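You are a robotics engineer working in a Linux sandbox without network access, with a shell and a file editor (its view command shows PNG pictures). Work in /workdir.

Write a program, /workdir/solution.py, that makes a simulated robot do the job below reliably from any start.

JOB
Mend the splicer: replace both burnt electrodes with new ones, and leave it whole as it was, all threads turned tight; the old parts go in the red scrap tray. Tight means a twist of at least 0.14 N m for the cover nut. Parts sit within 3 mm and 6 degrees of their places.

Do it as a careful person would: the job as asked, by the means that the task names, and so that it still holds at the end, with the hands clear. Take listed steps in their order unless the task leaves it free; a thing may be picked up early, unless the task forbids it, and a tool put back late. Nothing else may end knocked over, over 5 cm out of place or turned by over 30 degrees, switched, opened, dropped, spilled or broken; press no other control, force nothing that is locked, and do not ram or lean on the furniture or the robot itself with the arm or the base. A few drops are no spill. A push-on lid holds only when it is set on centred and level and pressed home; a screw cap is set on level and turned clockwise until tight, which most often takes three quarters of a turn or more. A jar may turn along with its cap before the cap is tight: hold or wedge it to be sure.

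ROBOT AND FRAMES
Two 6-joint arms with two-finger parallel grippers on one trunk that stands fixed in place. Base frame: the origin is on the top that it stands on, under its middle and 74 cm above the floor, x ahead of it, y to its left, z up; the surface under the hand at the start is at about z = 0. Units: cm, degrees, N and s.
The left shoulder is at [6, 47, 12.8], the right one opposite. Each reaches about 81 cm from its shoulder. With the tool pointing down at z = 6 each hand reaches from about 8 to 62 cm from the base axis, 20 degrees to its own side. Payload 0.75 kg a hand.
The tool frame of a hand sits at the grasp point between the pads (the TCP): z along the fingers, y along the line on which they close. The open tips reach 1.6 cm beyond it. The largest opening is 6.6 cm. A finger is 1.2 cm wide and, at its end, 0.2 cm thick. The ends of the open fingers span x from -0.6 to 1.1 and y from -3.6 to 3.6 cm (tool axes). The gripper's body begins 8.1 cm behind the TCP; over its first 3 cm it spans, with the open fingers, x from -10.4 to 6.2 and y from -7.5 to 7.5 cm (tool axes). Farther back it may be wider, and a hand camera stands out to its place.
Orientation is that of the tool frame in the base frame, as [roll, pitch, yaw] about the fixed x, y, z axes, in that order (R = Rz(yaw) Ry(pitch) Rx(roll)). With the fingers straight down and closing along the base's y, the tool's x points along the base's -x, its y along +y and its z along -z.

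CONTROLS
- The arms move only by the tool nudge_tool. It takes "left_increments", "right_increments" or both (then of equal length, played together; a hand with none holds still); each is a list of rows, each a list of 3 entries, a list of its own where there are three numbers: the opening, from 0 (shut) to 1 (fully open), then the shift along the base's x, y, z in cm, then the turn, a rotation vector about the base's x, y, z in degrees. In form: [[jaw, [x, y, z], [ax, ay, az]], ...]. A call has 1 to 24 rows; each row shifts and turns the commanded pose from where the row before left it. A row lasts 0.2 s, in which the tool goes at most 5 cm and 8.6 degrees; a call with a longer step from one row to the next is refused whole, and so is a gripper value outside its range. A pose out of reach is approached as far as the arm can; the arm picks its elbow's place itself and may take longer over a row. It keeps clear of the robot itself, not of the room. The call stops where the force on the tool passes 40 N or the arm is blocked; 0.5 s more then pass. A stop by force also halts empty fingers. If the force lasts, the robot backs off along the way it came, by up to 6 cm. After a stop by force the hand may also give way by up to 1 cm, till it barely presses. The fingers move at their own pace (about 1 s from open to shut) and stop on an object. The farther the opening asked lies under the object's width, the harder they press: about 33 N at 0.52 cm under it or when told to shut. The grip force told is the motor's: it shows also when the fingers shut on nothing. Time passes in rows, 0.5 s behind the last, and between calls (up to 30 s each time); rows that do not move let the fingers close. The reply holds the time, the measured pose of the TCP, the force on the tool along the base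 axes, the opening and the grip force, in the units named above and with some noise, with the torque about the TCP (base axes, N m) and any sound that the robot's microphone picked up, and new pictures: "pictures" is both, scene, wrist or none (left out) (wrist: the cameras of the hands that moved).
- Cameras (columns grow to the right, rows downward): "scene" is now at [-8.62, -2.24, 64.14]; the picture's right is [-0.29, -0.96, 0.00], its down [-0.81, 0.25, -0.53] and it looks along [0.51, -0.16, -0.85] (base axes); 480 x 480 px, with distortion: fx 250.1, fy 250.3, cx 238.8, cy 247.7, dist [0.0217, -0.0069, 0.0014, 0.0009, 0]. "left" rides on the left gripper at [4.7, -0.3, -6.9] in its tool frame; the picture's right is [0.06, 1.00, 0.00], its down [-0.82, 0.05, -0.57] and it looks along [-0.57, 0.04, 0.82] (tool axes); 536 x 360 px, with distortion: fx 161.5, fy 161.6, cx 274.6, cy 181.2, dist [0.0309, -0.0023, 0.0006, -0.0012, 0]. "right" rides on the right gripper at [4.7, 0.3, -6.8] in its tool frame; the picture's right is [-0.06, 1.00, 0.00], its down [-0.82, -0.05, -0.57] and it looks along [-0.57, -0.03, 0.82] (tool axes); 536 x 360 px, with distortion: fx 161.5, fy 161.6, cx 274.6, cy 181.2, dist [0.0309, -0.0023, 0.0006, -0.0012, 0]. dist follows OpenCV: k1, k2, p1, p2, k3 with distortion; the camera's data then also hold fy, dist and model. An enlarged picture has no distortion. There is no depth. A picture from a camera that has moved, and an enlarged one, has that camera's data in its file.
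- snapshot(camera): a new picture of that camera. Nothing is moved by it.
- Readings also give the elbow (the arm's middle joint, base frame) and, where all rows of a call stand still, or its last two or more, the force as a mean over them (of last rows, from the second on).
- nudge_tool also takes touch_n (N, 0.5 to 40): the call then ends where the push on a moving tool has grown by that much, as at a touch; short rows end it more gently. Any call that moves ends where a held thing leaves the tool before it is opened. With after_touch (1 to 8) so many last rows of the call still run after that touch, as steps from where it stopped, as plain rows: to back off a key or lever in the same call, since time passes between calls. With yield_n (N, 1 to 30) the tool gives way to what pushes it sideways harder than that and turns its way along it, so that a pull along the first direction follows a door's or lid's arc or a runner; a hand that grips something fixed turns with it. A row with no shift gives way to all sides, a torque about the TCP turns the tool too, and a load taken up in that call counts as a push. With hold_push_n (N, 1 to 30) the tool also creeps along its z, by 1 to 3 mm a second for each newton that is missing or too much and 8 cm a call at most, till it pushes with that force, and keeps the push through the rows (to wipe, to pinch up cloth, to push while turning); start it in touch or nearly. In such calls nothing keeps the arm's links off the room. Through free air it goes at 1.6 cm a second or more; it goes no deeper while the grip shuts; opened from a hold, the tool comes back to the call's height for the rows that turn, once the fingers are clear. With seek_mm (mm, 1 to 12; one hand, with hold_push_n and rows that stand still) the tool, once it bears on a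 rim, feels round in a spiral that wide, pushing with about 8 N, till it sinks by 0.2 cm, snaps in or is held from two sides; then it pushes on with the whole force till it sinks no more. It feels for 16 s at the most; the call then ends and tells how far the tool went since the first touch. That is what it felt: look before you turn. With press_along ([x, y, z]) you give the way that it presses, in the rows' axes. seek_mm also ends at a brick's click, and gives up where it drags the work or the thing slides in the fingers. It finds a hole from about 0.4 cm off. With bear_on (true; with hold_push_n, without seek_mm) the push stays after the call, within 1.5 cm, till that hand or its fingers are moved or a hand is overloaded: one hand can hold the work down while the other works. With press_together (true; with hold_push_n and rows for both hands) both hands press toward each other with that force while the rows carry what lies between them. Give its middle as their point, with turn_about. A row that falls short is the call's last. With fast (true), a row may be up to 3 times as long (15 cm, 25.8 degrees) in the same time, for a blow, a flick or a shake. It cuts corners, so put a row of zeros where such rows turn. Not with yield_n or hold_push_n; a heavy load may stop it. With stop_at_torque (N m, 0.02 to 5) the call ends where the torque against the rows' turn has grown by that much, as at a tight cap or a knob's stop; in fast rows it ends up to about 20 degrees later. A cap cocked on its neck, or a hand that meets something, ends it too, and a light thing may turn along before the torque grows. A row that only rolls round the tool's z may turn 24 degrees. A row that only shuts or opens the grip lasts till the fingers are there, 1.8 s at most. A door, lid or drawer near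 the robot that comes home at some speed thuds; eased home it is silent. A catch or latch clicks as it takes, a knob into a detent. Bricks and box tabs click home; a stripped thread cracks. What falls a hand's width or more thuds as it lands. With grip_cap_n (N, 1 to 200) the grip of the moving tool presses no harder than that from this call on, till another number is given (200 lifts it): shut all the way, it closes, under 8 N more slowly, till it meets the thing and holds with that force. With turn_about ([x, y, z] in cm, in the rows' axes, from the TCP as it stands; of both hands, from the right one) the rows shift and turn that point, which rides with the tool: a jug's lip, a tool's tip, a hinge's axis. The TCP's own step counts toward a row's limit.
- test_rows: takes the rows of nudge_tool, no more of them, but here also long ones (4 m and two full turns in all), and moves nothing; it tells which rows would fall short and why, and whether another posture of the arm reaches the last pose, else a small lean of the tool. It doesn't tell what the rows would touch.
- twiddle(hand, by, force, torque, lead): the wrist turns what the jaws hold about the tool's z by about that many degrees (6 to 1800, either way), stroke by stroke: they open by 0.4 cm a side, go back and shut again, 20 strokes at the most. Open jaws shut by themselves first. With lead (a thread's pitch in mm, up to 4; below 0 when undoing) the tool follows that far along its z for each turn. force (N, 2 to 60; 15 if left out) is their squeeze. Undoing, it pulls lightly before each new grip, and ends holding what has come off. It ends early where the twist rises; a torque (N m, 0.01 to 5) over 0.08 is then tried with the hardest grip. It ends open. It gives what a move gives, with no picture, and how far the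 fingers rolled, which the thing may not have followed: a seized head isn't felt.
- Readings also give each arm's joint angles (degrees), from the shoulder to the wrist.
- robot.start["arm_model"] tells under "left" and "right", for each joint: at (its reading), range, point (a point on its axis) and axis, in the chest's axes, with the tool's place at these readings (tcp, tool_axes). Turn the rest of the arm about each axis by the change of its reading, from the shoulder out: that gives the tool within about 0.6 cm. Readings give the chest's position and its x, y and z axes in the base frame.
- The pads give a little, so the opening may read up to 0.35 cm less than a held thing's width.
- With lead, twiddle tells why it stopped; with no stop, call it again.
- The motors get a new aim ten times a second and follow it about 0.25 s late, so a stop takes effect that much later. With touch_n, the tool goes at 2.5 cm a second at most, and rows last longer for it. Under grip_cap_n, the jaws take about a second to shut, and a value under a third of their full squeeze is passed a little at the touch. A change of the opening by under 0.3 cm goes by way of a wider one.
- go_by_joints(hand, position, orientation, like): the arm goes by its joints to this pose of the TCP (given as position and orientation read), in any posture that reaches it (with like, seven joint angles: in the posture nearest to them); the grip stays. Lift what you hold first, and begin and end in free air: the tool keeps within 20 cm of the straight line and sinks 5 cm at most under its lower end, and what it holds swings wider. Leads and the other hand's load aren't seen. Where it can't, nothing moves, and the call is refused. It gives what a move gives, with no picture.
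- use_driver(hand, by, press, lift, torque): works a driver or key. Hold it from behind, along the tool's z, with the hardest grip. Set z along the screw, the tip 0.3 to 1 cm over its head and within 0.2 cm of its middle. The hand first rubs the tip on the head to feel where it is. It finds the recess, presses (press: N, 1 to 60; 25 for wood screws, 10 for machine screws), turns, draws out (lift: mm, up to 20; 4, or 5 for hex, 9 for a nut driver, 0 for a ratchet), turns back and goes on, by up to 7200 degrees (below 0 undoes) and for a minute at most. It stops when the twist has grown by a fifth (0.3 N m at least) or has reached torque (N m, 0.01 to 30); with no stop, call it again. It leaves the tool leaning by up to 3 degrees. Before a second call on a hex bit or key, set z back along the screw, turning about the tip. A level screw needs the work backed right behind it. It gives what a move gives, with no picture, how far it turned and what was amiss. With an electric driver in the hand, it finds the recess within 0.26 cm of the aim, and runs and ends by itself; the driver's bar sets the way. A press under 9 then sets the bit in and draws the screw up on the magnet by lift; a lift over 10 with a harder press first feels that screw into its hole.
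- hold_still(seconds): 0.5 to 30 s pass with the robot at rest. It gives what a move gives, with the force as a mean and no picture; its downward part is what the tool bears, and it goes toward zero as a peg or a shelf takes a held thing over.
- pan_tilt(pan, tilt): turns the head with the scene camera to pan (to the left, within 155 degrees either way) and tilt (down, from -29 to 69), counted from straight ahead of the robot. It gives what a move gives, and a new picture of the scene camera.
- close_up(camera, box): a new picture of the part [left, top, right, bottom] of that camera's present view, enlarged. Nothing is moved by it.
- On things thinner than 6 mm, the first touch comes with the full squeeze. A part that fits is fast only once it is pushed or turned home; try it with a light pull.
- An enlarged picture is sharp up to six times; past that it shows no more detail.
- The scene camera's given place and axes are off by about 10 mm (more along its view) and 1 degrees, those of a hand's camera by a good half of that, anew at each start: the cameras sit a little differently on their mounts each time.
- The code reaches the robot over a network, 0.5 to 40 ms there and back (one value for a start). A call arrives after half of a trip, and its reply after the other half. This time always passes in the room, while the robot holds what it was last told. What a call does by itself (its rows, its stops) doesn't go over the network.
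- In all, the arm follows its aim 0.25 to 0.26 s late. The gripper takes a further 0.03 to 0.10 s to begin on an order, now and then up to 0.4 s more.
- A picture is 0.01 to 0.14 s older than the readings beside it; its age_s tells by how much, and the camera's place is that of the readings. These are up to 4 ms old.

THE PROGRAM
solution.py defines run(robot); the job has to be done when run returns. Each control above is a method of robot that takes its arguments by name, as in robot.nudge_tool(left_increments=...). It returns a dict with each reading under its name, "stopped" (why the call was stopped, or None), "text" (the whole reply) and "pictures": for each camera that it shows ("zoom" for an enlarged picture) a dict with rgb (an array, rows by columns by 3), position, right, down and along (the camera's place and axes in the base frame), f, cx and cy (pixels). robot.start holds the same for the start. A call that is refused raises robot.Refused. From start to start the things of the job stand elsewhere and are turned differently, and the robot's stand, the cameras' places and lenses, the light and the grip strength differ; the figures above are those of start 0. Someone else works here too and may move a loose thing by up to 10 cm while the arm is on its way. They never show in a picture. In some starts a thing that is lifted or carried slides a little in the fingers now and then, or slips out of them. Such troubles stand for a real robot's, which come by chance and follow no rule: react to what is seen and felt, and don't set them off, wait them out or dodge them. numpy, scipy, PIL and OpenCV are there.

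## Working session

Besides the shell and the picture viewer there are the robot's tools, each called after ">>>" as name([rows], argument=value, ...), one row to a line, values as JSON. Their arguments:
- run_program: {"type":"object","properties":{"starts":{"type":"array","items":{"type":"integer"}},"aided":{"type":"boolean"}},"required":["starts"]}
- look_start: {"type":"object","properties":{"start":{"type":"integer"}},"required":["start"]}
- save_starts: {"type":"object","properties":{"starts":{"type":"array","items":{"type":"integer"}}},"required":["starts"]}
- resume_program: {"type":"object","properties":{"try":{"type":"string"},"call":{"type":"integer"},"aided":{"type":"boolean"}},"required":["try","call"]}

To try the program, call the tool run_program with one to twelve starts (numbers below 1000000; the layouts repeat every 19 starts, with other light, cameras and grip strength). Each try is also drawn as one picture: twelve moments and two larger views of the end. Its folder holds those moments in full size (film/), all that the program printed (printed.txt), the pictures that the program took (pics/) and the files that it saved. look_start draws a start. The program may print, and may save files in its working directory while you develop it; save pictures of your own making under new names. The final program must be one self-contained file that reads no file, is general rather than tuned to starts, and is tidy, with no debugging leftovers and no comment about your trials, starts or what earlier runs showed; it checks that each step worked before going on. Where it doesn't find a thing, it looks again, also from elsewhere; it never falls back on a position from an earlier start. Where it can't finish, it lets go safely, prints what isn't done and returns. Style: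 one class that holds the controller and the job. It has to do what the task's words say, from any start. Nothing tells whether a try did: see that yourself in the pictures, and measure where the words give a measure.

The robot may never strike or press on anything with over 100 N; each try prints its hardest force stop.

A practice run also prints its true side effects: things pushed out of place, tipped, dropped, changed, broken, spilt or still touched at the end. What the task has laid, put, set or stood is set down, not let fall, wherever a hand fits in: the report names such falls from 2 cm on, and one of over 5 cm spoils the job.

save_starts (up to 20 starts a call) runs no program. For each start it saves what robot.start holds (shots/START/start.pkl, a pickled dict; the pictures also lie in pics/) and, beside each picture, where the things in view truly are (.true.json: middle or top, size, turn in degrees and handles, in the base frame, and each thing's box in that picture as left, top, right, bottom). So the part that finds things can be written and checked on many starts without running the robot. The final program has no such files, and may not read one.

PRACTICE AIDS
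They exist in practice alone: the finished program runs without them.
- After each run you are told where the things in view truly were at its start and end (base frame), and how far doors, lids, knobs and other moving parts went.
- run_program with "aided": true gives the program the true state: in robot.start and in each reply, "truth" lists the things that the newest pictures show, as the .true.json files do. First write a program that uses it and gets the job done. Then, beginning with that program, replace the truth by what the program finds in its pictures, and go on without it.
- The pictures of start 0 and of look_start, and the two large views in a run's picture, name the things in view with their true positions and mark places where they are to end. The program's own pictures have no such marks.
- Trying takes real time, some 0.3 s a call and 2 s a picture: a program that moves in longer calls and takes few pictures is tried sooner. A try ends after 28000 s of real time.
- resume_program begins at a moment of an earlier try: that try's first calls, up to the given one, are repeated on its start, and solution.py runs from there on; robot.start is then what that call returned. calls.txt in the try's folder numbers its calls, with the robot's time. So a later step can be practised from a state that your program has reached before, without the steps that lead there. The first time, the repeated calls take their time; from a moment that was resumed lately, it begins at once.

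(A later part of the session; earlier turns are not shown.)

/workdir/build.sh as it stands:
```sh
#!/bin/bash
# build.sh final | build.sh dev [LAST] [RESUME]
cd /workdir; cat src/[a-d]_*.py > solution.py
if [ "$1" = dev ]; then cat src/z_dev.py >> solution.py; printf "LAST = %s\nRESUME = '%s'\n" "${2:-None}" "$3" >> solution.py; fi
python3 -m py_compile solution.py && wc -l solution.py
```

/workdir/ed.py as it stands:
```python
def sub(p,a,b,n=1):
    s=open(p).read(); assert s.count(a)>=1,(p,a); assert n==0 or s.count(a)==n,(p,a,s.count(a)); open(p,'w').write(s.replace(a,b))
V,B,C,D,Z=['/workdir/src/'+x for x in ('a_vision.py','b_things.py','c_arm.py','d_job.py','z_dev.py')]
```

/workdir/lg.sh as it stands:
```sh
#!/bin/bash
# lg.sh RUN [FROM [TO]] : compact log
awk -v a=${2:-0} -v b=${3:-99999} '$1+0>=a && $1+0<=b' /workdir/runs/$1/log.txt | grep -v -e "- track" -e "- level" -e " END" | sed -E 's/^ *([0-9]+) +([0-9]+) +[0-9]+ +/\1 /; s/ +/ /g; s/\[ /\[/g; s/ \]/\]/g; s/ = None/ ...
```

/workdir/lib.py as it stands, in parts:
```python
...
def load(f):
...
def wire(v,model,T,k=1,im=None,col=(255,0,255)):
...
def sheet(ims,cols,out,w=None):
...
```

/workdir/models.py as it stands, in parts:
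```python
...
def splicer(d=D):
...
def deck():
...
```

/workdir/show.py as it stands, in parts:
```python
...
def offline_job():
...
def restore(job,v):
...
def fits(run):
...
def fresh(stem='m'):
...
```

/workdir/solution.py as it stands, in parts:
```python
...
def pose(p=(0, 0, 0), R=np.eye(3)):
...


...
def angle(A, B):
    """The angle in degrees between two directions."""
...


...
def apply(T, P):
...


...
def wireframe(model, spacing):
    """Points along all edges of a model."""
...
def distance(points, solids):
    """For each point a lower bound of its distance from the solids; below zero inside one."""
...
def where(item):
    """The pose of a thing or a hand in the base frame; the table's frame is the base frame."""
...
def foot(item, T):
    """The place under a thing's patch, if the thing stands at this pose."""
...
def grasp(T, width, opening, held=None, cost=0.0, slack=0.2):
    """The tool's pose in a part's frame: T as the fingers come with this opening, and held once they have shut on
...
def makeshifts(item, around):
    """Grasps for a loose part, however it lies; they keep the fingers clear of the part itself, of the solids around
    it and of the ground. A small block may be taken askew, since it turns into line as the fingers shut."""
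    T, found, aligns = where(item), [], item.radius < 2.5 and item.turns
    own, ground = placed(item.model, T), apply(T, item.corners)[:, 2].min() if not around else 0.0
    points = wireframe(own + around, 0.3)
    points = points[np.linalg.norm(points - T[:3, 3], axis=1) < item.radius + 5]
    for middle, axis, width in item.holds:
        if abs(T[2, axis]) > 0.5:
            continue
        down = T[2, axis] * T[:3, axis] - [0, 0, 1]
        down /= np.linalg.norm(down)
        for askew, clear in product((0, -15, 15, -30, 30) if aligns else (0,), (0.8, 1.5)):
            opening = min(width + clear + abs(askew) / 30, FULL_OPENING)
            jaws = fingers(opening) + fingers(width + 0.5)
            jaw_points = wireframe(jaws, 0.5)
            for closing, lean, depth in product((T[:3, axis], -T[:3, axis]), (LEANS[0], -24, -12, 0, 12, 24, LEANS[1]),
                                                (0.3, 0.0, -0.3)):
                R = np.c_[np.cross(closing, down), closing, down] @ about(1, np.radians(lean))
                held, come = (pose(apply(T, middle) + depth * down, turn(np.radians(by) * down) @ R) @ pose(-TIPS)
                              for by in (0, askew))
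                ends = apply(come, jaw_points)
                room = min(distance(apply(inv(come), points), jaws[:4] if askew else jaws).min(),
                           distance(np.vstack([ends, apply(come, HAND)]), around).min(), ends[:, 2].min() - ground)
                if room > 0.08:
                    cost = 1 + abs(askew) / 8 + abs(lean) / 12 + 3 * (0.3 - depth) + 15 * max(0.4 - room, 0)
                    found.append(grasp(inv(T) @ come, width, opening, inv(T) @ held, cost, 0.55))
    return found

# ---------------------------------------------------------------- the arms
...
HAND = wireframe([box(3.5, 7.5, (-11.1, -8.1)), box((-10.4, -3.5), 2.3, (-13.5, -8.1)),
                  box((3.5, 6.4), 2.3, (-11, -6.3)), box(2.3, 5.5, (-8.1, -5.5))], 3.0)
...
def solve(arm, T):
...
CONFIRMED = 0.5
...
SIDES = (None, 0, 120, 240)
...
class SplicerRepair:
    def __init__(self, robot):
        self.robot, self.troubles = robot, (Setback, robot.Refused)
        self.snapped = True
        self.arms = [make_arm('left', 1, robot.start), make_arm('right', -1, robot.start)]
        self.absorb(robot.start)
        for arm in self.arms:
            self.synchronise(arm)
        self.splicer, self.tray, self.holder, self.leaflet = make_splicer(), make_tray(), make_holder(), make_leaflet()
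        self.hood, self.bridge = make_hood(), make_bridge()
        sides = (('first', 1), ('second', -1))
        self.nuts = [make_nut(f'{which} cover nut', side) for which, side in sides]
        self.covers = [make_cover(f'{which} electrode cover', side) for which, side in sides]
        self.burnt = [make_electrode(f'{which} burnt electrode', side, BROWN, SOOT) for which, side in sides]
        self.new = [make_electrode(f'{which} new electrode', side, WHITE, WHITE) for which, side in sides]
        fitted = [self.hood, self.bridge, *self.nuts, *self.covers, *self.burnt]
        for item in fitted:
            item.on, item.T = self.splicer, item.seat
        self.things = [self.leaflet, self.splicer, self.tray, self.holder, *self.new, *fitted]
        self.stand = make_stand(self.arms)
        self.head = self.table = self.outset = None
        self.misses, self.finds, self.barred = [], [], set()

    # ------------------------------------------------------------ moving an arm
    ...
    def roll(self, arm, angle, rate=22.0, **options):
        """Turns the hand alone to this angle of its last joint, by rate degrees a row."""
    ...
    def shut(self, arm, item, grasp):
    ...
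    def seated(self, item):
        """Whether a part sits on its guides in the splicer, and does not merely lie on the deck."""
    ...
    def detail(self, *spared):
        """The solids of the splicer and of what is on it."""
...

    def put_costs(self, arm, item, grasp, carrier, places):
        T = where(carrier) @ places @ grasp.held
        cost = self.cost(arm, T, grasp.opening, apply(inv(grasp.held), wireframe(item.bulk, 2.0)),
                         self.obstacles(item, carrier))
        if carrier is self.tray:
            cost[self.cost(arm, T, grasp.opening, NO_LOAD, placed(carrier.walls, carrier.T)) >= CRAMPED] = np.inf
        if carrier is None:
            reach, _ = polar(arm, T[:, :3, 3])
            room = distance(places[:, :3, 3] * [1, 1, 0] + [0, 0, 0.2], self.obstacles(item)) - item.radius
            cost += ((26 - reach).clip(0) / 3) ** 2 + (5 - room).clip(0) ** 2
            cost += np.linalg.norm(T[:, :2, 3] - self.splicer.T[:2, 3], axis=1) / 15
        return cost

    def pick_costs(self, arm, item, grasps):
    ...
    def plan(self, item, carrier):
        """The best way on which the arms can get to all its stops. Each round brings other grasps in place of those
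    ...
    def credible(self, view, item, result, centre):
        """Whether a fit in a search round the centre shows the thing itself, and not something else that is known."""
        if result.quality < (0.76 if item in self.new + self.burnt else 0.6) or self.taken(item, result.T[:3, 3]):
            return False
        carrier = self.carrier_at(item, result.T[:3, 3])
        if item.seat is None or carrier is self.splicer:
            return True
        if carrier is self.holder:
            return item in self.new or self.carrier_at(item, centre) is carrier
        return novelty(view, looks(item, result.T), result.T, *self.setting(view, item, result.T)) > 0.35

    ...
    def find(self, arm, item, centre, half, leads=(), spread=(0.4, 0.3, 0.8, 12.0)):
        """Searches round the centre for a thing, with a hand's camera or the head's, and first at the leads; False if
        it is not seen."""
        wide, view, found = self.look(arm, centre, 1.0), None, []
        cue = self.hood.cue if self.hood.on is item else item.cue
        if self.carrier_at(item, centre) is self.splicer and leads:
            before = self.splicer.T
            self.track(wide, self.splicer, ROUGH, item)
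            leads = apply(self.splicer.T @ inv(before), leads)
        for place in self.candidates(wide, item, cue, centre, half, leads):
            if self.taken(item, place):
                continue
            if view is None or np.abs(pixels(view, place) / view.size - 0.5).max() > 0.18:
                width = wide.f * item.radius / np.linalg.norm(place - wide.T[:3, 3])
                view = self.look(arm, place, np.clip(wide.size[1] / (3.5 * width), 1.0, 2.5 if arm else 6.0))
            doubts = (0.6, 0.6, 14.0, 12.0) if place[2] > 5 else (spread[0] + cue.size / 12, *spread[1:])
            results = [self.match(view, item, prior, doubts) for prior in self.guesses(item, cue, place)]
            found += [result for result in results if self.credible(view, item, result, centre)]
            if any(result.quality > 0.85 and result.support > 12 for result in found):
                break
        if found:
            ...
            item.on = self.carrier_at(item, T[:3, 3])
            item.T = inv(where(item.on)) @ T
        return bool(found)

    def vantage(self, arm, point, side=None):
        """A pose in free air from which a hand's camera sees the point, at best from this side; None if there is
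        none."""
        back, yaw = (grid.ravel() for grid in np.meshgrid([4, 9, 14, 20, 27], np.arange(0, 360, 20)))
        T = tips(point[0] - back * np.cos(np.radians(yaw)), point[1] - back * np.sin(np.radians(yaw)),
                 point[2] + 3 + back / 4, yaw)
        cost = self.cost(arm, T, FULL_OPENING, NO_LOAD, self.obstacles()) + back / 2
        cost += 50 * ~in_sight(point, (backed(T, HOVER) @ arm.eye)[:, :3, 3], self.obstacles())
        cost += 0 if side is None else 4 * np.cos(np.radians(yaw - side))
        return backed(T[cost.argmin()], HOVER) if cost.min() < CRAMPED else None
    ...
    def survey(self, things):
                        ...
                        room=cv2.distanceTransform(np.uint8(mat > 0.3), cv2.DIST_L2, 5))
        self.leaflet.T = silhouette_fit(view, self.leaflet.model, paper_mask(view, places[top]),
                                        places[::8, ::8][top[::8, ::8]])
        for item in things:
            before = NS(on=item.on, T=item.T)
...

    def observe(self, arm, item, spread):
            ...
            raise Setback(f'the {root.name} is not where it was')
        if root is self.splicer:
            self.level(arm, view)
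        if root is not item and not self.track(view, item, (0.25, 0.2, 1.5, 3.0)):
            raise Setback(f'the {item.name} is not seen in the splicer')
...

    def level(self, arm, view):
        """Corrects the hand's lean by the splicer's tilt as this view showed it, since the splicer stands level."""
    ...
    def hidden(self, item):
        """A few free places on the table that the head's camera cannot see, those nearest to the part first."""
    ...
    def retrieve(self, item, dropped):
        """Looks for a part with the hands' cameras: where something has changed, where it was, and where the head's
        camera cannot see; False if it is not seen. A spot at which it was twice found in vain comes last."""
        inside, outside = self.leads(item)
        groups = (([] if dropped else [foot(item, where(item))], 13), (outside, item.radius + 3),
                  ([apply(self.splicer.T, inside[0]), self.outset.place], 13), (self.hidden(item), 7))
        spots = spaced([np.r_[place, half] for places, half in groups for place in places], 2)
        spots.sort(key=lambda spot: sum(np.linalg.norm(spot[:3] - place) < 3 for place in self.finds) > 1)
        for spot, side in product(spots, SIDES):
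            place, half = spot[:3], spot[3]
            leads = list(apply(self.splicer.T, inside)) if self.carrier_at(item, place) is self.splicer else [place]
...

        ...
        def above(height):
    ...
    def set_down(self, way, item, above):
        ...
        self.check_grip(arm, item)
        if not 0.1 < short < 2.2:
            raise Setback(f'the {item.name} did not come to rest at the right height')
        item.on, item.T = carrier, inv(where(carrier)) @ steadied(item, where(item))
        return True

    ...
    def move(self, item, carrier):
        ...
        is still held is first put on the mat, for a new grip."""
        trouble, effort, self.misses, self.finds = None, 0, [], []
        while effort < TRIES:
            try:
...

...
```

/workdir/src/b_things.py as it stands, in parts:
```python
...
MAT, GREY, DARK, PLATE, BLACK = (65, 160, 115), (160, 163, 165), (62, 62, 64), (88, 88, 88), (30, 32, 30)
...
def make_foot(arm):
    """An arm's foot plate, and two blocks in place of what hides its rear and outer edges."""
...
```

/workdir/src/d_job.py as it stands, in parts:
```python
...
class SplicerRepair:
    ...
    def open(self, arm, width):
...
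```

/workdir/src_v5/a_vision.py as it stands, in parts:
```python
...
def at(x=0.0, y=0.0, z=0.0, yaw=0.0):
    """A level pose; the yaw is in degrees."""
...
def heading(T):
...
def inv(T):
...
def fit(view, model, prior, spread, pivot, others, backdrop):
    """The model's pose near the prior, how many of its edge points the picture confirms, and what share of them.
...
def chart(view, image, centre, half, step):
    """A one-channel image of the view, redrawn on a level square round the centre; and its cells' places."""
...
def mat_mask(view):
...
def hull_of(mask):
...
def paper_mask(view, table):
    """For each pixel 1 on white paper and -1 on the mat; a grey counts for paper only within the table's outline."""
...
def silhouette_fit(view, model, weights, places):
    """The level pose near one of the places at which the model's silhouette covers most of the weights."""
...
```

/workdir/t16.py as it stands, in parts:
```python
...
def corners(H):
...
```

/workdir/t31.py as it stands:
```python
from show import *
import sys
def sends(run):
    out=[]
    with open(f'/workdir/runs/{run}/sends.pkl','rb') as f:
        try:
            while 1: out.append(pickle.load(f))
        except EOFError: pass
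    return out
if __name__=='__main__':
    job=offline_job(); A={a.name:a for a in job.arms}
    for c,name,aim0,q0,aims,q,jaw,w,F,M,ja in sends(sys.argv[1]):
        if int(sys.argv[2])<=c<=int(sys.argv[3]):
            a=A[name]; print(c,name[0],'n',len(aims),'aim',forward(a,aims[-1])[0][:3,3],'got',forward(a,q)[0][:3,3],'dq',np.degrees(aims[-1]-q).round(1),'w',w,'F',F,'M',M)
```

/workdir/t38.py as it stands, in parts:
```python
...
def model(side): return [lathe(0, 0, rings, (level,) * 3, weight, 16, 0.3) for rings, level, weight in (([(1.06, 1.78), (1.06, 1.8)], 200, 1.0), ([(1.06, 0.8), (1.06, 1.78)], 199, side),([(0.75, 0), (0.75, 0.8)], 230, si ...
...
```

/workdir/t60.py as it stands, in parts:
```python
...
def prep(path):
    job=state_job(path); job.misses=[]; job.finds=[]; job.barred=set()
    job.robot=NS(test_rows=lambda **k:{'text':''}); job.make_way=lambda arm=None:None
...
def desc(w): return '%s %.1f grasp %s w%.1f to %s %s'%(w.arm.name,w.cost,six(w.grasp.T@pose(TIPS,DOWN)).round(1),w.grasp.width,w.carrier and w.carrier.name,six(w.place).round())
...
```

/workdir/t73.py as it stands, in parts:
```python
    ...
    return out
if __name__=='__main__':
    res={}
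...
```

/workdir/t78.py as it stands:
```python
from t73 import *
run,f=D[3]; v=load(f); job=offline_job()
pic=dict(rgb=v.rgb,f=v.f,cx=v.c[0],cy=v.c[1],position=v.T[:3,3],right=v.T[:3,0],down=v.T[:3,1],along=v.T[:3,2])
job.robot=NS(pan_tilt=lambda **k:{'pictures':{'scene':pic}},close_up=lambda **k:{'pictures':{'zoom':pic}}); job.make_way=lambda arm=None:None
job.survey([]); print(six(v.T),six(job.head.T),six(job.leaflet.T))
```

```bash
cd /workdir && cat > t81.py <<'E'
from show import *
for run in sorted(glob.glob('runs/04[2348]_start*')):
    try: F=fits(run)
    except Exception: continue
    best={}
    for f in F:
        if f[1]=='wind hood' and f[3][3]==12 and f[6]>.58 and (f[0] not in best or f[6]>best[f[0]][6]): best[f[0]]=f
    out=[]
    for n,f in best.items():
        v=pickle.load(open(f'{run}/v/{n:03d}.pkl','rb'))
        if v.arm is None: continue
        t=[t for t in v.truth or [] if t['name']=='wind hood' and 'centre' in t]
        ok=t and np.linalg.norm(np.array(t[0]['centre'][:2])-f[5][:2,3])<3.5
        out.append('%s%.2f%s'%('D' if f[5][2,3]>7 else 'm',f[6],('+' if t[0]['tilt']<20 else '~%d'%t[0]['tilt']) if ok else '-'))
    if out: print(run[5:],' '.join(out[:14]))
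E
python3 t81.py; W=200 ./lg.sh 048_start88 1075 1260 | grep -v "settle\|survey\|find None\|chart\|test_rows\|> put\|> set_down\|< pick\|match v.* splicer" | grep -v "^[0-9]* < find = True on None.*-0\. \|^[0-9]* < find = True on None.* 0\. 0\." | cut -c1-170 | grep "nut\|leads\|find" | head -40
```

```text
043_start50 D0.91+ m0.59~180 D0.64- m0.59~180
043_start58 D0.61- D0.59-
043_start59 D0.96+
043_start62 D0.62- m0.96~162 m0.93~162 m0.93~162 m0.92~162 m0.93~162 m0.95~162
043_start63 D0.63- D0.62- D0.60- D0.76-
048_start71 D0.62-
048_start73 m0.94+ m0.96+
048_start74 D0.63- m0.60~180 m0.59~180 m0.60~180 D0.72- m0.60~180 m0.59~180 m0.61~180 m0.59~180 m0.61~180 m0.59~180 m0.61~180 m0.59~180 m0.62~180
048_start76 D0.65- m0.94+
048_start80 D0.96+
1087 < find = True on None [39.73 -34.12 -0.75 0.55 0.14 -179.48]
1089 < find = True on None [38.96 -48.71 -0.11 0.12 -0.18 90.25]
1091 < find = True on None [-2.63 -18.51 -0.11 0.19 -0.43 179.18]
1091 > retrieve first cover nut True
1091 > leads first cover nut
1093 < leads = [1.8 2.7 1.7] | [0] 
1097 > find right first cover nut [37.84 -12.1 11.7] 13.00 [37.8 -12.1 11.7] (0.8, 0.3, 0.8, 12.0)
1099 < find = False on None [47.98 -45.88 0. 0. 0. 90.31]
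1102 > find right first cover nut [37.84 -12.1 11.7] 13.00 [37.7 -12.4 11.5] (0.8, 0.3, 0.8, 12.0)
1105 < find = True on None [26.61 -16.63 0.64 98.76 -1.12 149.19]
1105 VERDICT first cover nut WRONG err 37.9 [27.44 -16.65 0.99] tilt 67 true ([51.6, -45.8, 0.9], 180, 5.0)
1117 - plan first cover nut splicer = 
1117 > pick first cover nut
1121 match v228 first cover nut q 0.39 d 0.5 [51.17 -46.47 0.8 -56.11 -45.9 -87.19] shift [-0.26 -0.05 0.05]
1121 SETBACK in pick first cover nut : the first cover nut is not where it was
1121 > recover first cover nut
1133 < find = True on None [39.76 -34.15 -0.78 0.36 0.1 -179.58]
1135 < find = True on None [38.96 -48.7 -0.11 0.12 -0.19 90.26]
1137 < find = True on None [-2.63 -18.51 -0.12 0.22 -0.42 178.76]
1137 > retrieve first cover nut False
1137 > leads first cover nut
1139 < leads = [1.8 2.7 1.7] | [0] 
1143 > find right first cover nut [51.43 -46.42 0.75] 13.00 [51.4 -46.4 0.7] (0.8, 0.3, 0.8, 12.0)
1148 < find = True on None [52.21 -45.67 0.68 6.64 -66.77 10.07]
1148 VERDICT first cover nut ok err 0.2 [51.4 -45.83 1.04] tilt 67 true ([51.6, -45.8, 0.9], 180, 5.0)
1155 - plan first cover nut splicer = 
1155 > pick first cover nut
1159 match v249 first cover nut q 0.45 d 0.3 [52.38 -45.82 0.78 3.93 -70.11 9.25] shift [0.16 -0.15 0.1]
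1159 SETBACK in pick first cover nut : the first cover nut is not where it was
1159 > recover first cover nut
1171 < find = True on None [39.74 -34.12 -0.75 0.56 0.11 -179.48]
1173 < find = True on None [38.96 -48.71 -0.12 0.13 -0.17 90.25]
1175 < find = True on None [-2.63 -18.51 -0.1 -0.19 0.43 -179.73]
1175 > retrieve first cover nut False
1175 > leads first cover nut
1177 < leads = [1.8 2.7 1.7] | [0] 
1181 > find right first cover nut [52.21 -45.67 0.68] 13.00 [52.2 -45.7 0.7] (0.8, 0.3, 0.8, 12.0)
1188 < find = True on None [52.2 -45.72 0.64 2.38 -66.94 3.67]
1188 VERDICT first cover nut ok err 0.2 [51.37 -45.78 0.99] tilt 67 true ([51.6, -45.8, 0.9], 180, 5.0)
1195 - plan first cover nut splicer = 
```

```bash
cd /workdir && W=200 ./lg.sh 048_start73 1055 1130 | grep -a "lower\|travel\|SETB\|check_hold" | cut -c1-170 | head; python3 t31.py 048_start73 928 931 2>&1 | tail -8 | cut -c1-220;  python3 t31.py 048_start73 1088 1094 2>&1 | tail -8 | cut -c1-220; python3 - <<'E'
import pickle,glob,numpy as np
for n in range(30,42):
    v=pickle.load(open('/workdir/runs/048_start71/v/%03d.pkl'%n,'rb')); print(n,v.arm and (v.arm[0],v.arm[1][:3,3].round(1)),[(t['centre'],t['yaw']) for t in v.truth or [] if t['name']=='leaflet'], v.state.get('leaflet',[0,np.eye(4)])[1][:2,3].round(1), np.degrees(np.arctan2(*v.state['leaflet'][1][1::-1,0])).round())
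E
grep -a "travel\|=====" runs/048_start71/log.txt | sed 's/  */ /g' | cut -c1-100 | sed -n 1,16p
```

```text
1055 - check_hold right v312 first new el = True held [0.03 0.01 0.85 4.82 52.77 0.21]
1059 - lower right [26.78 -57.98 -0.2 4.73 35.51 -0.45] = 2.25 calls 3 err [0.12 -0.02 -2.25]
1059 SETBACK in set_down first new el : the first new el did not come to rest at the right height
1086 - travel right [29.63 -58.37 5.09 4.7 34.91 -0.53] 
1087 - check_hold right v334 first new el = True held [0.05 0.01 0.89 4.87 53.36 0.19]
1091 - lower right [26.78 -57.98 -0.15 4.75 35.5 -0.55] = 2.25 calls 3 err [0.03 0.01 -2.23]
1091 SETBACK in set_down first new el : the first new el did not come to rest at the right height
1118 - travel right [29.63 -58.38 5.14 4.73 34.91 -0.58] 
1119 - check_hold right v356 first new el = True held [0.06 0.01 0.9 4.86 53.68 0.1]
1123 - lower right [26.78 -57.98 -0.13 4.75 35.23 -0.67] = 2.19 calls 3 err [0.03 -0.1 -2.19]
928 r n 4 aim [ 28.06 -58.26   3.05] got [ 28.37 -58.05   3.2 ] dq [-0.5 -0.   0.5 -0.3 -0.4 -0.3] w 1.51 F [10.6, -0.6, 15.1] M [0.1, 0.18, -0.11]
929 r n 3 aim [ 28.4  -58.14   2.8 ] got [ 28.32 -58.07   3.2 ] dq [-0.2  0.4  0.1  0.1 -0.9 -0.1] w 1.51 F [5.1, -1.0, 19.9] M [0.09, 0.23, -0.11]
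930 r n 4 aim [ 28.35 -58.15   2.5 ] got [ 28.25 -58.08   3.16] dq [-0.2  0.8  0.1  0.2 -1.3 -0.2] w 1.51 F [7.6, -0.3, 29.1] M [0.05, 0.31, -0.09]
931 r n 1 aim [ 28.63 -58.21   3.47] got [ 28.24 -58.09   3.17] dq [ 0.  -0.5 -0.5  0.   0.  -0.1] w 1.51 F [3.8, -0.1, 7.6] M [-0.03, -0.27, -0.05]
1088 r n 4 aim [ 28.02 -58.24   3.34] got [ 27.97 -58.08   3.3 ] dq [-0.4 -0.  -0.2  0.  -0.  -0. ] w 1.51 F [3.0, -0.6, 3.1] M [0.13, 0.17, -0.08]
1089 r n 3 aim [ 28.07 -58.12   2.87] got [ 27.93 -58.09   3.22] dq [-0.   0.5 -0.   0.1 -0.7 -0.2] w 1.51 F [2.1, -1.7, 14.0] M [0.1, 0.27, -0.1]
1090 r n 4 aim [ 28.08 -58.06   2.56] got [ 27.91 -58.09   3.18] dq [ 0.   0.8 -0.   0.2 -1.1 -0.4] w 1.51 F [-0.2, 1.3, 25.3] M [-0.01, 0.3, -0.05]
1091 r n 1 aim [ 28.29 -58.22   3.48] got [ 27.92 -58.1    3.2 ] dq [-0.  -0.6 -0.4  0.  -0.1 -0. ] w 1.51 F [-3.7, 2.5, 4.0] M [-0.07, -0.13, -0.04]
1092 r n 8 aim [ 31.38 -58.53   8.05] got [ 30.99 -58.46   7.08] dq [ 0.3 -1.8 -0.4 -0.2  0.1  0.2] w 1.51 F [0.4, -0.6, -6.5] M [-0.16, -0.17, 0.08]
1094 r n 24 aim [ 33.88 -46.99  33.52] got [ 33.87 -46.95  32.85] dq [ 0.  -0.4 -1.  -0.2  0.1 -0. ] w 1.51 F [-2.9, -0.3, -5.1] M [0.06, -0.22, 0.02]
30 None [] [47. -3.] -102.0
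31 None [] [47. -3.] -102.0
32 None [] [47. -3.] -102.0
33 None [] [47. -3.] -102.0
34 None [] [47. -3.] -102.0
35 None [] [47. -3.] -102.0
36 None [] [47. -3.] -102.0
37 None [] [47. -3.] -102.0
38 ('right', array([18.1, -3. , 20.8])) [([44.2, -3.7, 13.3], -108.0)] [47. -3.] -102.0
39 ('right', array([18. , -3.1, 17.3])) [([44.2, -3.7, 13.3], -108.0)] [47. -3.] -102.0
40 ('right', array([ 36.4, -33.9,  11.5])) [([45.1, -3.6, 13.3], -106.0)] [47. -3.] -102.0
41 ('right', array([ 36.4, -34. ,  11.2])) [([45.1, -3.6, 13.3], -106.0)] [47. -3.] -102.0
 2 2 1 ===== 0 find the things
 29 44 103 - travel left [ 17.11 0.34 23.25 0. 0. -80. ] = None 
 40 62 133 - travel right [17.17 -8. 22.82 0. 0. 80. ] = None 
 56 72 175 ===== 1 take off the wind hood
 64 86 189 - travel right [17.96 -3.3 19.32 -0. -0. 73.51] = None 
 81 108 224 - travel right [ 36.07 -33.98 9.71 -0.1 -0.13 0.19] = None 
 92 122 249 ===== 2 look into the splicer
 98 132 261 ===== 3 take off the mirror bridge
 109 149 282 - travel right [ 18.16 -2.49 16.52 0.68 -0.08 -16.36] = None 
 127 174 310 - travel right [ 33.04 -48.07 5.21 -0.04 -0.08 -0.05] = None 
 138 184 325 ===== 4 take off the first cover nut
 148 197 340 - travel right [19.92 -6.47 17.08 0. -0. 74.55] = None 
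 221 296 491 - travel right [ -2.62 -18.98 5.64 0. 0. 180. ] = None 
 233 309 508 ===== 5 take off the second cover nut
 243 329 537 - travel right [14.69 -4.95 17.12 0. 0. 74.55] = None 
 316 437 696 - travel right [ 44.68 -45.98 5.76 0. 0. -0. ] = None 
```

```bash
cd /workdir && cat > t82.py <<'E'
from t73 import *
job=offline_job(); seen={}
for run,f in D: seen.setdefault(int(run.split('start')[1])%19,[]).append((run,f))
def setup(f):
    v=load(f); feet=[s for a in job.arms for s in make_foot(a)]
    r=fit(v,feet,np.eye(4),(1.,1.5,1.,1.),v.T[:3,3],[],MAT); v.T=inv(r.T)@v.T
    mat,places=chart(v,mat_mask(v),np.array([10.,0,0]),70,1.); top=hull_of(mat>.5)
    return v,places,top
def leaf(L):
    t=TR[L].get('leaflet'); return t and at(*t[0]['centre'][:2],0,t[0]['yaw'])
def err(T,E): d=inv(T)@E; return np.r_[d[:2,3],heading(d)].round(1)
if __name__=='__main__':
  ims=[]
  for L in sorted(seen)[int(sys.argv[1])::2]:
    for run,f in seen[L][-2:]:
        v,places,top=setup(f); T=leaf(L)
        E=silhouette_fit(v,job.leaflet.model,paper_mask(v,places[top]),places[::8,::8][top[::8,::8]])
        print(L,run[5:],six(E)[[0,1,5]].round(1),T is not None and T is not False and len(T) and err(T,E),flush=True)
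        if T is not None and np.abs(err(T,E)*[1,1,.4]).max()>1.8:
            im=wire(v,job.leaflet.model,T,1,None,(0,0,255)); im=wire(v,job.leaflet.model,E,1,im); cv2.putText(im,run[9:],(5,20),0,.6,(255,255,0),2); ims.append(im)
  if ims: out=fresh('n'+sys.argv[1]); sheet(ims[:4],2,out); print(out)
E
(timeout 200 python3 t82.py 0 > o0.txt 2>&1 & timeout 200 python3 t82.py 1 > o1.txt 2>&1; wait); cat o0.txt o1.txt
```

```text
0 043_start57 [ 41.5 -12.5 -91.5] [-0.1  1.7 -0.5]
0 044_start76 [ 41.  -12.5 -93. ] [-0.1  1.2 -2. ]
2 043_start59 [ 46.5  -5.5 -84. ] [ 0.1  1.8 -0. ]
2 044_start78 [ 46.   -5.5 -84. ] [ 0.   1.3 -0. ]
4 043_start61 [ 41.5   0.5 -94.5] [-0.5  1.2 -0.5]
4 044_start80 [ 41.5   0.  -94.5] [ 0.   1.2 -0.5]
6 043_start63 [ 45.   -0.5 -88.5] False
6 046_start82 [ 45.   -0.5 -90. ] False
8 042_start46 [ 43.5 -15.5 -85.5] [0.  1.7 0.5]
8 046_start84 [ 43.5 -15.5 -85.5] [0.  1.7 0.5]
10 043_start67 [-18.5   1.   88.5] False
10 046_start86 [-18.    0.5  88.5] False
12 044_start69 [ 16.  -14.   85.5] [ 0.2  1.4 -0.5]
12 046_start88 [ 15.5 -14.   85.5] [ 0.2  1.9 -0.5]
14 044_start71 [  47.    -3.  -103.5] [-1.5  2.4  4.5]
14 046_start90 [  45.   -4. -108.] [ 0.   0.9 -0. ]
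16 044_start73 [-25.5   7.   93. ] False
16 046_start92 [-24.5   7.5  93. ] False
18 042_start56 [ 50.   -8.5 -82.5] [ 0.1  1.4 -0.5]
18 044_start75 [ 49.5  -8.5 -82.5] [ 0.   0.9 -0.5]
/workdir/pics/n042.png
1 043_start58 [ 45.5  -5.  -94.5] [-0.1  1.7 -0.5]
1 044_start77 [ 45.5  -4.5 -94.5] [-0.6  1.7 -0.5]
3 043_start60 [-19.    4.   91.5] False
3 044_start79 [-19.    4.5  91.5] False
5 043_start62 [ 43.  -14.  -88.5] [-0.1  1.6  1.5]
5 046_start81 [ 42.5 -14.  -91.5] [-0.1  1.1 -1.5]
7 043_start64 [ 48.5 -12.  -94.5] [ 0.   1.3 -0.5]
7 046_start83 [ 48.5 -12.  -93. ] [0.  1.3 1. ]
9 043_start47 [ 48.  -10.5 -82.5] [0.1 1.3 0.5]
9 046_start85 [ 48.  -10.5 -84. ] [ 0.1  1.3 -1. ]
11 042_start49 [  41.5    2.  -105. ] False
11 046_start87 [  41.5    2.  -105. ] False
13 044_start70 [ 50. -13. -87.] [ 0.4  1.4 -0. ]
13 046_start89 [ 50.5 -12.5 -90. ] [-0.1  1.9 -3. ]
15 044_start72 [-19.5   6.   84. ] False
15 046_start91 [-19.   6.  84.] False
17 042_start55 [-26.    8.   91.5] False
17 044_start74 [-27.5   6.   85.5] False
/workdir/pics/n143.png
```

View /workdir/pics/n042.png

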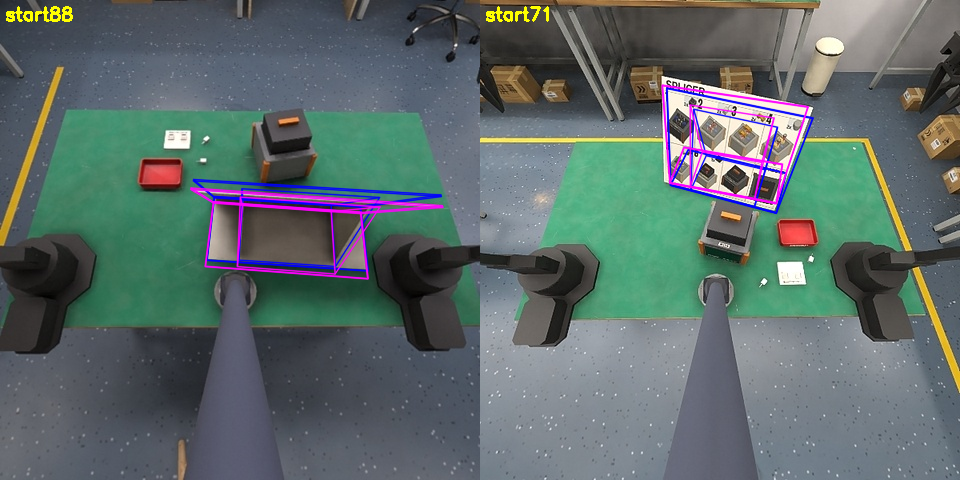

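```bash
cd /workdir && cat > t83.py <<'E'
from t82 import *
for L in sorted(seen)[int(sys.argv[1])::2]:
    for run,f in seen[L][-2:]:
        v,places,top=setup(f); T=leaf(L)
        E=silhouette_fit(v,job.leaflet.model,paper_mask(v,places[top]),places[::8,::8][top[::8,::8]])
        r=fit(v,job.leaflet.model[:1],E,(1.2,.05,.1,3.),job.leaflet.cue.patch,[],MAT)
        print(L,run[5:],six(E)[[0,1,5]].round(1),err(T,E) if T is not None and len(T) else '', 'q %.2f s %.0f'%(r.quality,r.support),err(T,r.T) if T is not None and len(T) else six(r.T)[[0,1,5]].round(1),flush=True)
E
(timeout 200 python3 t83.py 0 > o0.txt 2>&1 & timeout 200 python3 t83.py 1 > o1.txt 2>&1; wait); cat o0.txt o1.txt
```

```text
0 043_start57 [ 41.5 -12.5 -91.5] [-0.1  1.7 -0.5] q 0.85 s 63 [-0.   0.5 -0.2]
0 044_start76 [ 41.  -12.5 -93. ] [-0.1  1.2 -2. ] q 0.70 s 56 [ 0.1  0.4 -0.1]
2 043_start59 [ 46.5  -5.5 -84. ] [ 0.1  1.8 -0. ] q 0.96 s 88 [-0.1  0.7  0.4]
2 044_start78 [ 46.   -5.5 -84. ] [ 0.   1.3 -0. ] q 0.95 s 74 [0.1 0.5 0.2]
4 043_start61 [ 41.5   0.5 -94.5] [-0.5  1.2 -0.5] q 0.83 s 75 [-0.5  0.4  0.1]
4 044_start80 [ 41.5   0.  -94.5] [ 0.   1.2 -0.5] q 0.90 s 91 [0.1 0.5 0. ]
6 043_start63 [ 45.   -0.5 -88.5]  q 0.94 s 76 [ 44.1  -0.6 -89.6]
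6 046_start82 [ 45.   -0.5 -90. ]  q 0.95 s 89 [ 44.2  -0.6 -89.6]
8 042_start46 [ 43.5 -15.5 -85.5] [0.  1.7 0.5] q 0.92 s 71 [-0.2  0.6  0.3]
8 046_start84 [ 43.5 -15.5 -85.5] [0.  1.7 0.5] q 0.81 s 61 [-0.   0.6  0.1]
10 043_start67 [-18.5   1.   88.5]  q 0.67 s 113 [-18.4   1.   88.3]
10 046_start86 [-18.    0.5  88.5]  q 0.57 s 91 [-18.3   0.4  88.2]
12 044_start69 [ 16.  -14.   85.5] [ 0.2  1.4 -0.5] q 0.00 s 0 [ 0.2  1.4 -0.5]
12 046_start88 [ 15.5 -14.   85.5] [ 0.2  1.9 -0.5] q 0.00 s 0 [ 0.2  1.9 -0.5]
14 044_start71 [  47.    -3.  -103.5] [-1.5  2.4  4.5] q 0.80 s 61 [-1.7  0.4  1.8]
14 046_start90 [  45.   -4. -108.] [ 0.   0.9 -0. ] q 0.80 s 70 [-0.   0.4  0.2]
16 044_start73 [-25.5   7.   93. ]  q 0.65 s 88 [-25.5   6.8  93.1]
16 046_start92 [-24.5   7.5  93. ]  q 0.76 s 58 [-25.6   6.9  91.2]
18 042_start56 [ 50.   -8.5 -82.5] [ 0.1  1.4 -0.5] q 0.93 s 74 [ 0.   0.5 -0.5]
18 044_start75 [ 49.5  -8.5 -82.5] [ 0.   0.9 -0.5] q 0.84 s 81 [-0.1  0.3 -0.2]
1 043_start58 [ 45.5  -5.  -94.5] [-0.1  1.7 -0.5] q 0.81 s 77 [-0.2  0.6 -0.4]
1 044_start77 [ 45.5  -4.5 -94.5] [-0.6  1.7 -0.5] q 0.78 s 64 [-0.4  0.7 -0.3]
3 043_start60 [-19.    4.   91.5]  q 0.62 s 121 [-19.2   3.9  92.1]
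3 044_start79 [-19.    4.5  91.5]  q 0.80 s 64 [-19.    4.   89.7]
5 043_start62 [ 43.  -14.  -88.5] [-0.1  1.6  1.5] q 0.91 s 87 [0.1 0.5 0.6]
5 046_start81 [ 42.5 -14.  -91.5] [-0.1  1.1 -1.5] q 0.84 s 79 [0.1 0.4 0.5]
7 043_start64 [ 48.5 -12.  -94.5] [ 0.   1.3 -0.5] q 0.89 s 73 [-0.   0.4 -0. ]
7 046_start83 [ 48.5 -12.  -93. ] [0.  1.3 1. ] q 0.95 s 90 [-0.1  0.6 -0. ]
9 043_start47 [ 48.  -10.5 -82.5] [0.1 1.3 0.5] q 0.89 s 83 [-0.   0.5 -0.4]
9 046_start85 [ 48.  -10.5 -84. ] [ 0.1  1.3 -1. ] q 0.88 s 69 [ 0.   0.4 -0.4]
11 042_start49 [  41.5    2.  -105. ]  q 0.84 s 81 [  40.4    1.8 -103.7]
11 046_start87 [  41.5    2.  -105. ]  q 0.80 s 77 [  40.3    2.  -103.5]
13 044_start70 [ 50. -13. -87.] [ 0.4  1.4 -0. ] q 0.86 s 85 [0.3 0.5 0.1]
13 046_start89 [ 50.5 -12.5 -90. ] [-0.1  1.9 -3. ] q 0.77 s 63 [-0.1  0.5 -0.1]
15 044_start72 [-19.5   6.   84. ]  q 0.59 s 90 [-19.5   5.9  83.9]
15 046_start91 [-19.   6.  84.]  q 0.60 s 100 [-19.1   6.   84.1]
17 042_start55 [-26.    8.   91.5]  q 0.52 s 64 [-25.8   7.7  91.9]
17 044_start74 [-27.5   6.   85.5]  q 0.66 s 80 [-26.6   6.6  88.4]
```

```bash
cd /workdir && cat > e2.py <<'E'
from ed import *
sub(D,'''        self.leaflet.T = silhouette_fit(view, self.leaflet.model, paper_mask(view, places[top]),
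                                        places[::8, ::8][top[::8, ::8]])
''','''        rough = silhouette_fit(view, self.leaflet.model, paper_mask(view, places[top]), places[::8, ::8][top[::8, ::8]])
        board = fit(view, self.leaflet.model[:1], rough, (1.2, 0.05, 0.1, 3.0), self.leaflet.cue.patch, [], MAT)
        self.leaflet.T = board.T if board.quality > CONFIRMED else rough
''')
sub(D,'''        if item.seat is None or carrier is self.splicer:
            return True
''','''        if item.seat is None or carrier is self.splicer:
            return item is not self.hood or result.quality > 0.82  # the bare deck has the hood's outline
''')
sub(D,'''            item.T = inv(where(item.on)) @ T
        return bool(found)
''','''            item.T = inv(where(item.on)) @ T
            self.lift_out(wide, item)
        return bool(found)

    def lift_out(self, view, item):
        """Slides a part that lies askew on the deck toward the camera, till it no longer sticks in other things."""
        if item.on is self.splicer and not self.seated(item):
            T = where(item)
            shifts = np.outer(np.linspace(0, 0.15, 16), view.T[:3, 3] - T[:3, 3])
            room = distance(apply(T, wireframe(item.model, 0.3)) + shifts[:, None], self.detail(item)).min(1)
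            item.T = inv(self.splicer.T) @ pose(shifts[np.argmax(room > -0.15)]) @ T
''')
sub(D,'''        if root is self.splicer:
            self.level(arm, view)
''','''        self.lift_out(view, root)
        if root is self.splicer:
            self.level(arm, view)
''')
sub(D,'''        groups = (([] if dropped else [foot(item, where(item))], 13), (outside, item.radius + 3),
                  ([apply(self.splicer.T, inside[0]), self.outset.place], 13), (self.hidden(item), 7))
''','''        last, deck = [] if dropped else [foot(item, where(item))], apply(self.splicer.T, inside)
        groups = ((last if item.on is self.splicer else [], 13), (outside, item.radius + 3),
                  ([*last, *deck[:-1][:1], self.outset.place, deck[0]], 13), (self.hidden(item), 7))
''')
sub(D,'''        for spot, side in product(spots, SIDES):
''','''        for spot, side in product(spots, np.roll(SIDES, -len(self.finds))):
''')
sub(D,'''        camera cannot see; False if it is not seen. A spot at which it was twice found in vain comes last."""''',
'''        camera cannot see; False if it is not seen. Each search begins from another side, and a spot at which the
        part was twice found in vain comes last."""''')
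sub(D,'''        self.misses, self.finds, self.barred = [], [], set()
''','''        self.misses, self.finds, self.spoilt, self.barred = [], [], [], set()
''')
sub(D,'''        trouble, effort, self.misses, self.finds = None, 0, [], []
''','''        trouble, effort, self.misses, self.finds, self.spoilt = None, 0, [], [], []
''')
sub(D,'''    def put_costs(self, arm, item, grasp, carrier, places):
''','''    def put_costs(self, arm, item, grasp, carrier, places):
        """What it costs to put a part at each of these places; more near one at which that has failed."""
''')
sub(D,'''            cost += np.linalg.norm(T[:, :2, 3] - self.splicer.T[:2, 3], axis=1) / 15
        return cost
''','''            cost += np.linalg.norm(T[:, :2, 3] - self.splicer.T[:2, 3], axis=1) / 15
        return cost + 10 * sum(np.linalg.norm(T[:, :3, 3] - spot, axis=1) < (2 if carrier else 8) for spot in self.spoilt)
''')
sub(D,'''        if not 0.1 < short < 2.2:
''','''        if not 0.1 < short < 2.2:
            self.spoilt.append(above(0)[:3, 3])
''')
E
python3 e2.py && sed -i 's/job.finds=\[\];/job.finds=[]; job.spoilt=[];/' t60.py && ./build.sh final && awk 'length>120' solution.py; cat > t84.py <<'E'
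from show import *
from t60 import desc
job=offline_job(); run='runs/048_start72'; F=fits(run)
st=pickle.load(open(glob.glob(run+'/state03_*')[0],'rb'))[0]
for a,b in zip(job.arms,st['arms']): a.lean=b.lean
job.table=st['table']; job.robot=NS(test_rows=lambda **k:{'text':''}); job.make_way=lambda arm=None:None
for a in job.arms: a.q=solve(a,a.home); a.T=a.home; a.aim=a.q; a.width=3
ns=sorted({f[0] for f in F if f[1]=='mirror bridge' and 50<f[0]<402 and f[5][2,3]>8 and f[6]>.6})
for n in ns:
    v=load(f'{run}/v/{n:03d}.pkl'); restore(job,v); it=job.bridge
    f=max([f for f in F if f[0]==n and f[1]==it.name],key=lambda f:f[6]); it.on=job.splicer; it.T=inv(job.splicer.T)@f[5]
    c=lambda: apply(where(it),(it.corners.min(0)+it.corners.max(0))/2).round(1)
    a=c(); n0=len(makeshifts(it,job.detail(it))); job.lift_out(v,it)
    print(n,'q %.2f tilt %.0f'%(f[6],angle(f[5][:3,2],(0,0,1))),a,n0,'->',c(),len(makeshifts(it,job.detail(it))),[(t['centre'],t['tilt']) for t in v.truth or [] if 'bridge' in t['name'] and 'centre' in t],flush=True)
E
timeout 200 python3 t84.py
```

```text
1875 solution.py
        return cost + 10 * sum(np.linalg.norm(T[:, :3, 3] - spot, axis=1) < (2 if carrier else 8) for spot in self.spoilt)
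53 q 0.82 tilt 176 [20.  -1.5 10.7] 32 -> [20.3 -1.7 11.4] 50 [([20.9, -2.2, 12.0], 40)]
55 q 0.73 tilt 30 [22.  -2.9 12.3] 16 -> [22.  -2.9 12.3] 16 [([20.9, -2.2, 12.0], 40)]
73 q 0.90 tilt 149 [20.8 -1.8 11.4] 0 -> [20.8 -2.2 12.1] 0 [([21.0, -2.2, 12.0], 34)]
138 q 0.98 tilt 33 [20.8 -2.1 11.8] 0 -> [20.8 -2.1 11.8] 0 [([21.0, -2.2, 12.0], 34)]
203 q 0.89 tilt 31 [20.9 -1.6 11.2] 0 -> [20.8 -2.1 12.2] 0 [([21.0, -2.2, 12.0], 34)]
268 q 0.96 tilt 33 [20.8 -2.1 11.8] 0 -> [20.8 -2.1 11.8] 0 [([21.0, -2.2, 12.0], 34)]
333 q 0.87 tilt 31 [20.9 -1.7 11.4] 0 -> [20.9 -1.9 11.8] 0 [([21.0, -2.2, 12.0], 34)]
398 q 0.99 tilt 151 [20.8 -2.  11.8] 33 -> [20.8 -2.  11.8] 33 [([21.0, -2.2, 12.0], 34)]
399 q 0.99 tilt 151 [20.9 -2.  11.9] 35 -> [20.9 -2.  11.9] 35 [([21.0, -2.2, 12.0], 34)]
400 q 0.94 tilt 145 [20.9 -2.  11.8] 0 -> [20.9 -2.1 11.9] 0 [([21.0, -2.2, 12.0], 34)]
```

```bash
cd /workdir && cat > e3.py <<'E'
from ed import *
sub(D,'''        return cost + 10 * sum(np.linalg.norm(T[:, :3, 3] - spot, axis=1) < (2 if carrier else 8) for spot in self.spoilt)
''','''        near = 2 if carrier else 8
        return cost + 10 * sum(np.linalg.norm(T[:, :3, 3] - spot, axis=1) < near for spot in self.spoilt)
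''')
sub(B,'''                room = min(distance(apply(inv(come), points), jaws[:4] if askew else jaws).min(),
                           distance(np.vstack([ends, apply(come, HAND)]), around).min(), ends[:, 2].min() - ground)
                if room > 0.08:
                    cost = 1 + abs(askew) / 8 + abs(lean) / 12 + 3 * (0.3 - depth) + 15 * max(0.4 - room, 0)
                    found.append(grasp(inv(T) @ come, width, opening, inv(T) @ held, cost, 0.55))
    return found
''','''                room = min(distance(apply(inv(come), points), jaws[:4] if askew else jaws).min(),
                           distance(np.vstack([ends, apply(come, HAND)]), around).min(), ends[:, 2].min() - ground)
                if room > (-0.25 if around else 0.08):
                    cost = 1 + abs(askew) / 8 + abs(lean) / 12 + 3 * (0.3 - depth) + 15 * max(0.4 - room, 0)
                    found.append(grasp(inv(T) @ come, width, opening, inv(T) @ held, cost + 20 * (room < 0.08), 0.55))
    return found
''')
sub(B,'''    """Grasps for a loose part, however it lies; they keep the fingers clear of the part itself, of the solids around
    it and of the ground. A small block may be taken askew, since it turns into line as the fingers shut."""''',
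'''    """Grasps for a loose part, however it lies. They keep the fingers clear of the part itself and of the ground; among
    solids around it they may graze something, as a last resort. A small block may be taken askew, since it turns into
    line as the fingers shut."""''')
E
python3 e3.py && ./build.sh final && awk 'length>120' solution.py; timeout 200 python3 t84.py; cat >> t84.py <<'E'
    if n in (73,138,203):
        t=time.time()
        try: print('   ',desc(job.plan(it,None)),time.time()-t)
        except Setback as e: print(e)
E
timeout 200 python3 t84.py | grep -v " q "
```

```text
1877 solution.py
53 q 0.82 tilt 176 [20.  -1.5 10.7] 60 -> [20.3 -1.7 11.4] 85 [([20.9, -2.2, 12.0], 40)]
55 q 0.73 tilt 30 [22.  -2.9 12.3] 77 -> [22.  -2.9 12.3] 77 [([20.9, -2.2, 12.0], 40)]
73 q 0.90 tilt 149 [20.8 -1.8 11.4] 10 -> [20.8 -2.2 12.1] 26 [([21.0, -2.2, 12.0], 34)]
138 q 0.98 tilt 33 [20.8 -2.1 11.8] 17 -> [20.8 -2.1 11.8] 17 [([21.0, -2.2, 12.0], 34)]
203 q 0.89 tilt 31 [20.9 -1.6 11.2] 9 -> [20.8 -2.1 12.2] 33 [([21.0, -2.2, 12.0], 34)]
268 q 0.96 tilt 33 [20.8 -2.1 11.8] 19 -> [20.8 -2.1 11.8] 19 [([21.0, -2.2, 12.0], 34)]
333 q 0.87 tilt 31 [20.9 -1.7 11.4] 12 -> [20.9 -1.9 11.8] 16 [([21.0, -2.2, 12.0], 34)]
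398 q 0.99 tilt 151 [20.8 -2.  11.8] 90 -> [20.8 -2.  11.8] 90 [([21.0, -2.2, 12.0], 34)]
399 q 0.99 tilt 151 [20.9 -2.  11.9] 91 -> [20.9 -2.  11.9] 91 [([21.0, -2.2, 12.0], 34)]
400 q 0.94 tilt 145 [20.9 -2.  11.8] 18 -> [20.9 -2.1 11.9] 18 [([21.0, -2.2, 12.0], 34)]
    right 79.0 grasp [  -0.1   -0.     0.8    0.  -149.1    0. ] w1.4 to None [ 30. -22.   1.   0. 180.   0.] 1.7481822967529297
    right 37.1 grasp [  -0.3    0.     0.5   68.7    0.  -166.4] w1.4 to None [ 30. -22.  -0. -15.   0. 179.] 0.9411442279815674
    right 33.6 grasp [ -0.3  -0.    0.5 -47.7  -0.  173.6] w1.4 to None [ 30. -22.   0.   0.   0. 180.] 1.7060515880584717
```

```bash
cd /workdir && rm -rf src_v6 && cp -r src src_v6 && ./build.sh final && cp solution.py final_v6.py && python3 -m pyflakes solution.py 2>/dev/null; grep -n "open(\|DEV\|pickle" solution.py | grep -v "self.open(\|def open(" ; python3 t78.py
```

```text
1877 solution.py
[  -9.87   -0.     62.81 -115.65  115.69  -21.7 ] [  -9.76   -0.44   63.26 -114.8   116.69  -22.46] [ 47.19 -10.53  -0.01   0.     0.01 -83.45]
```

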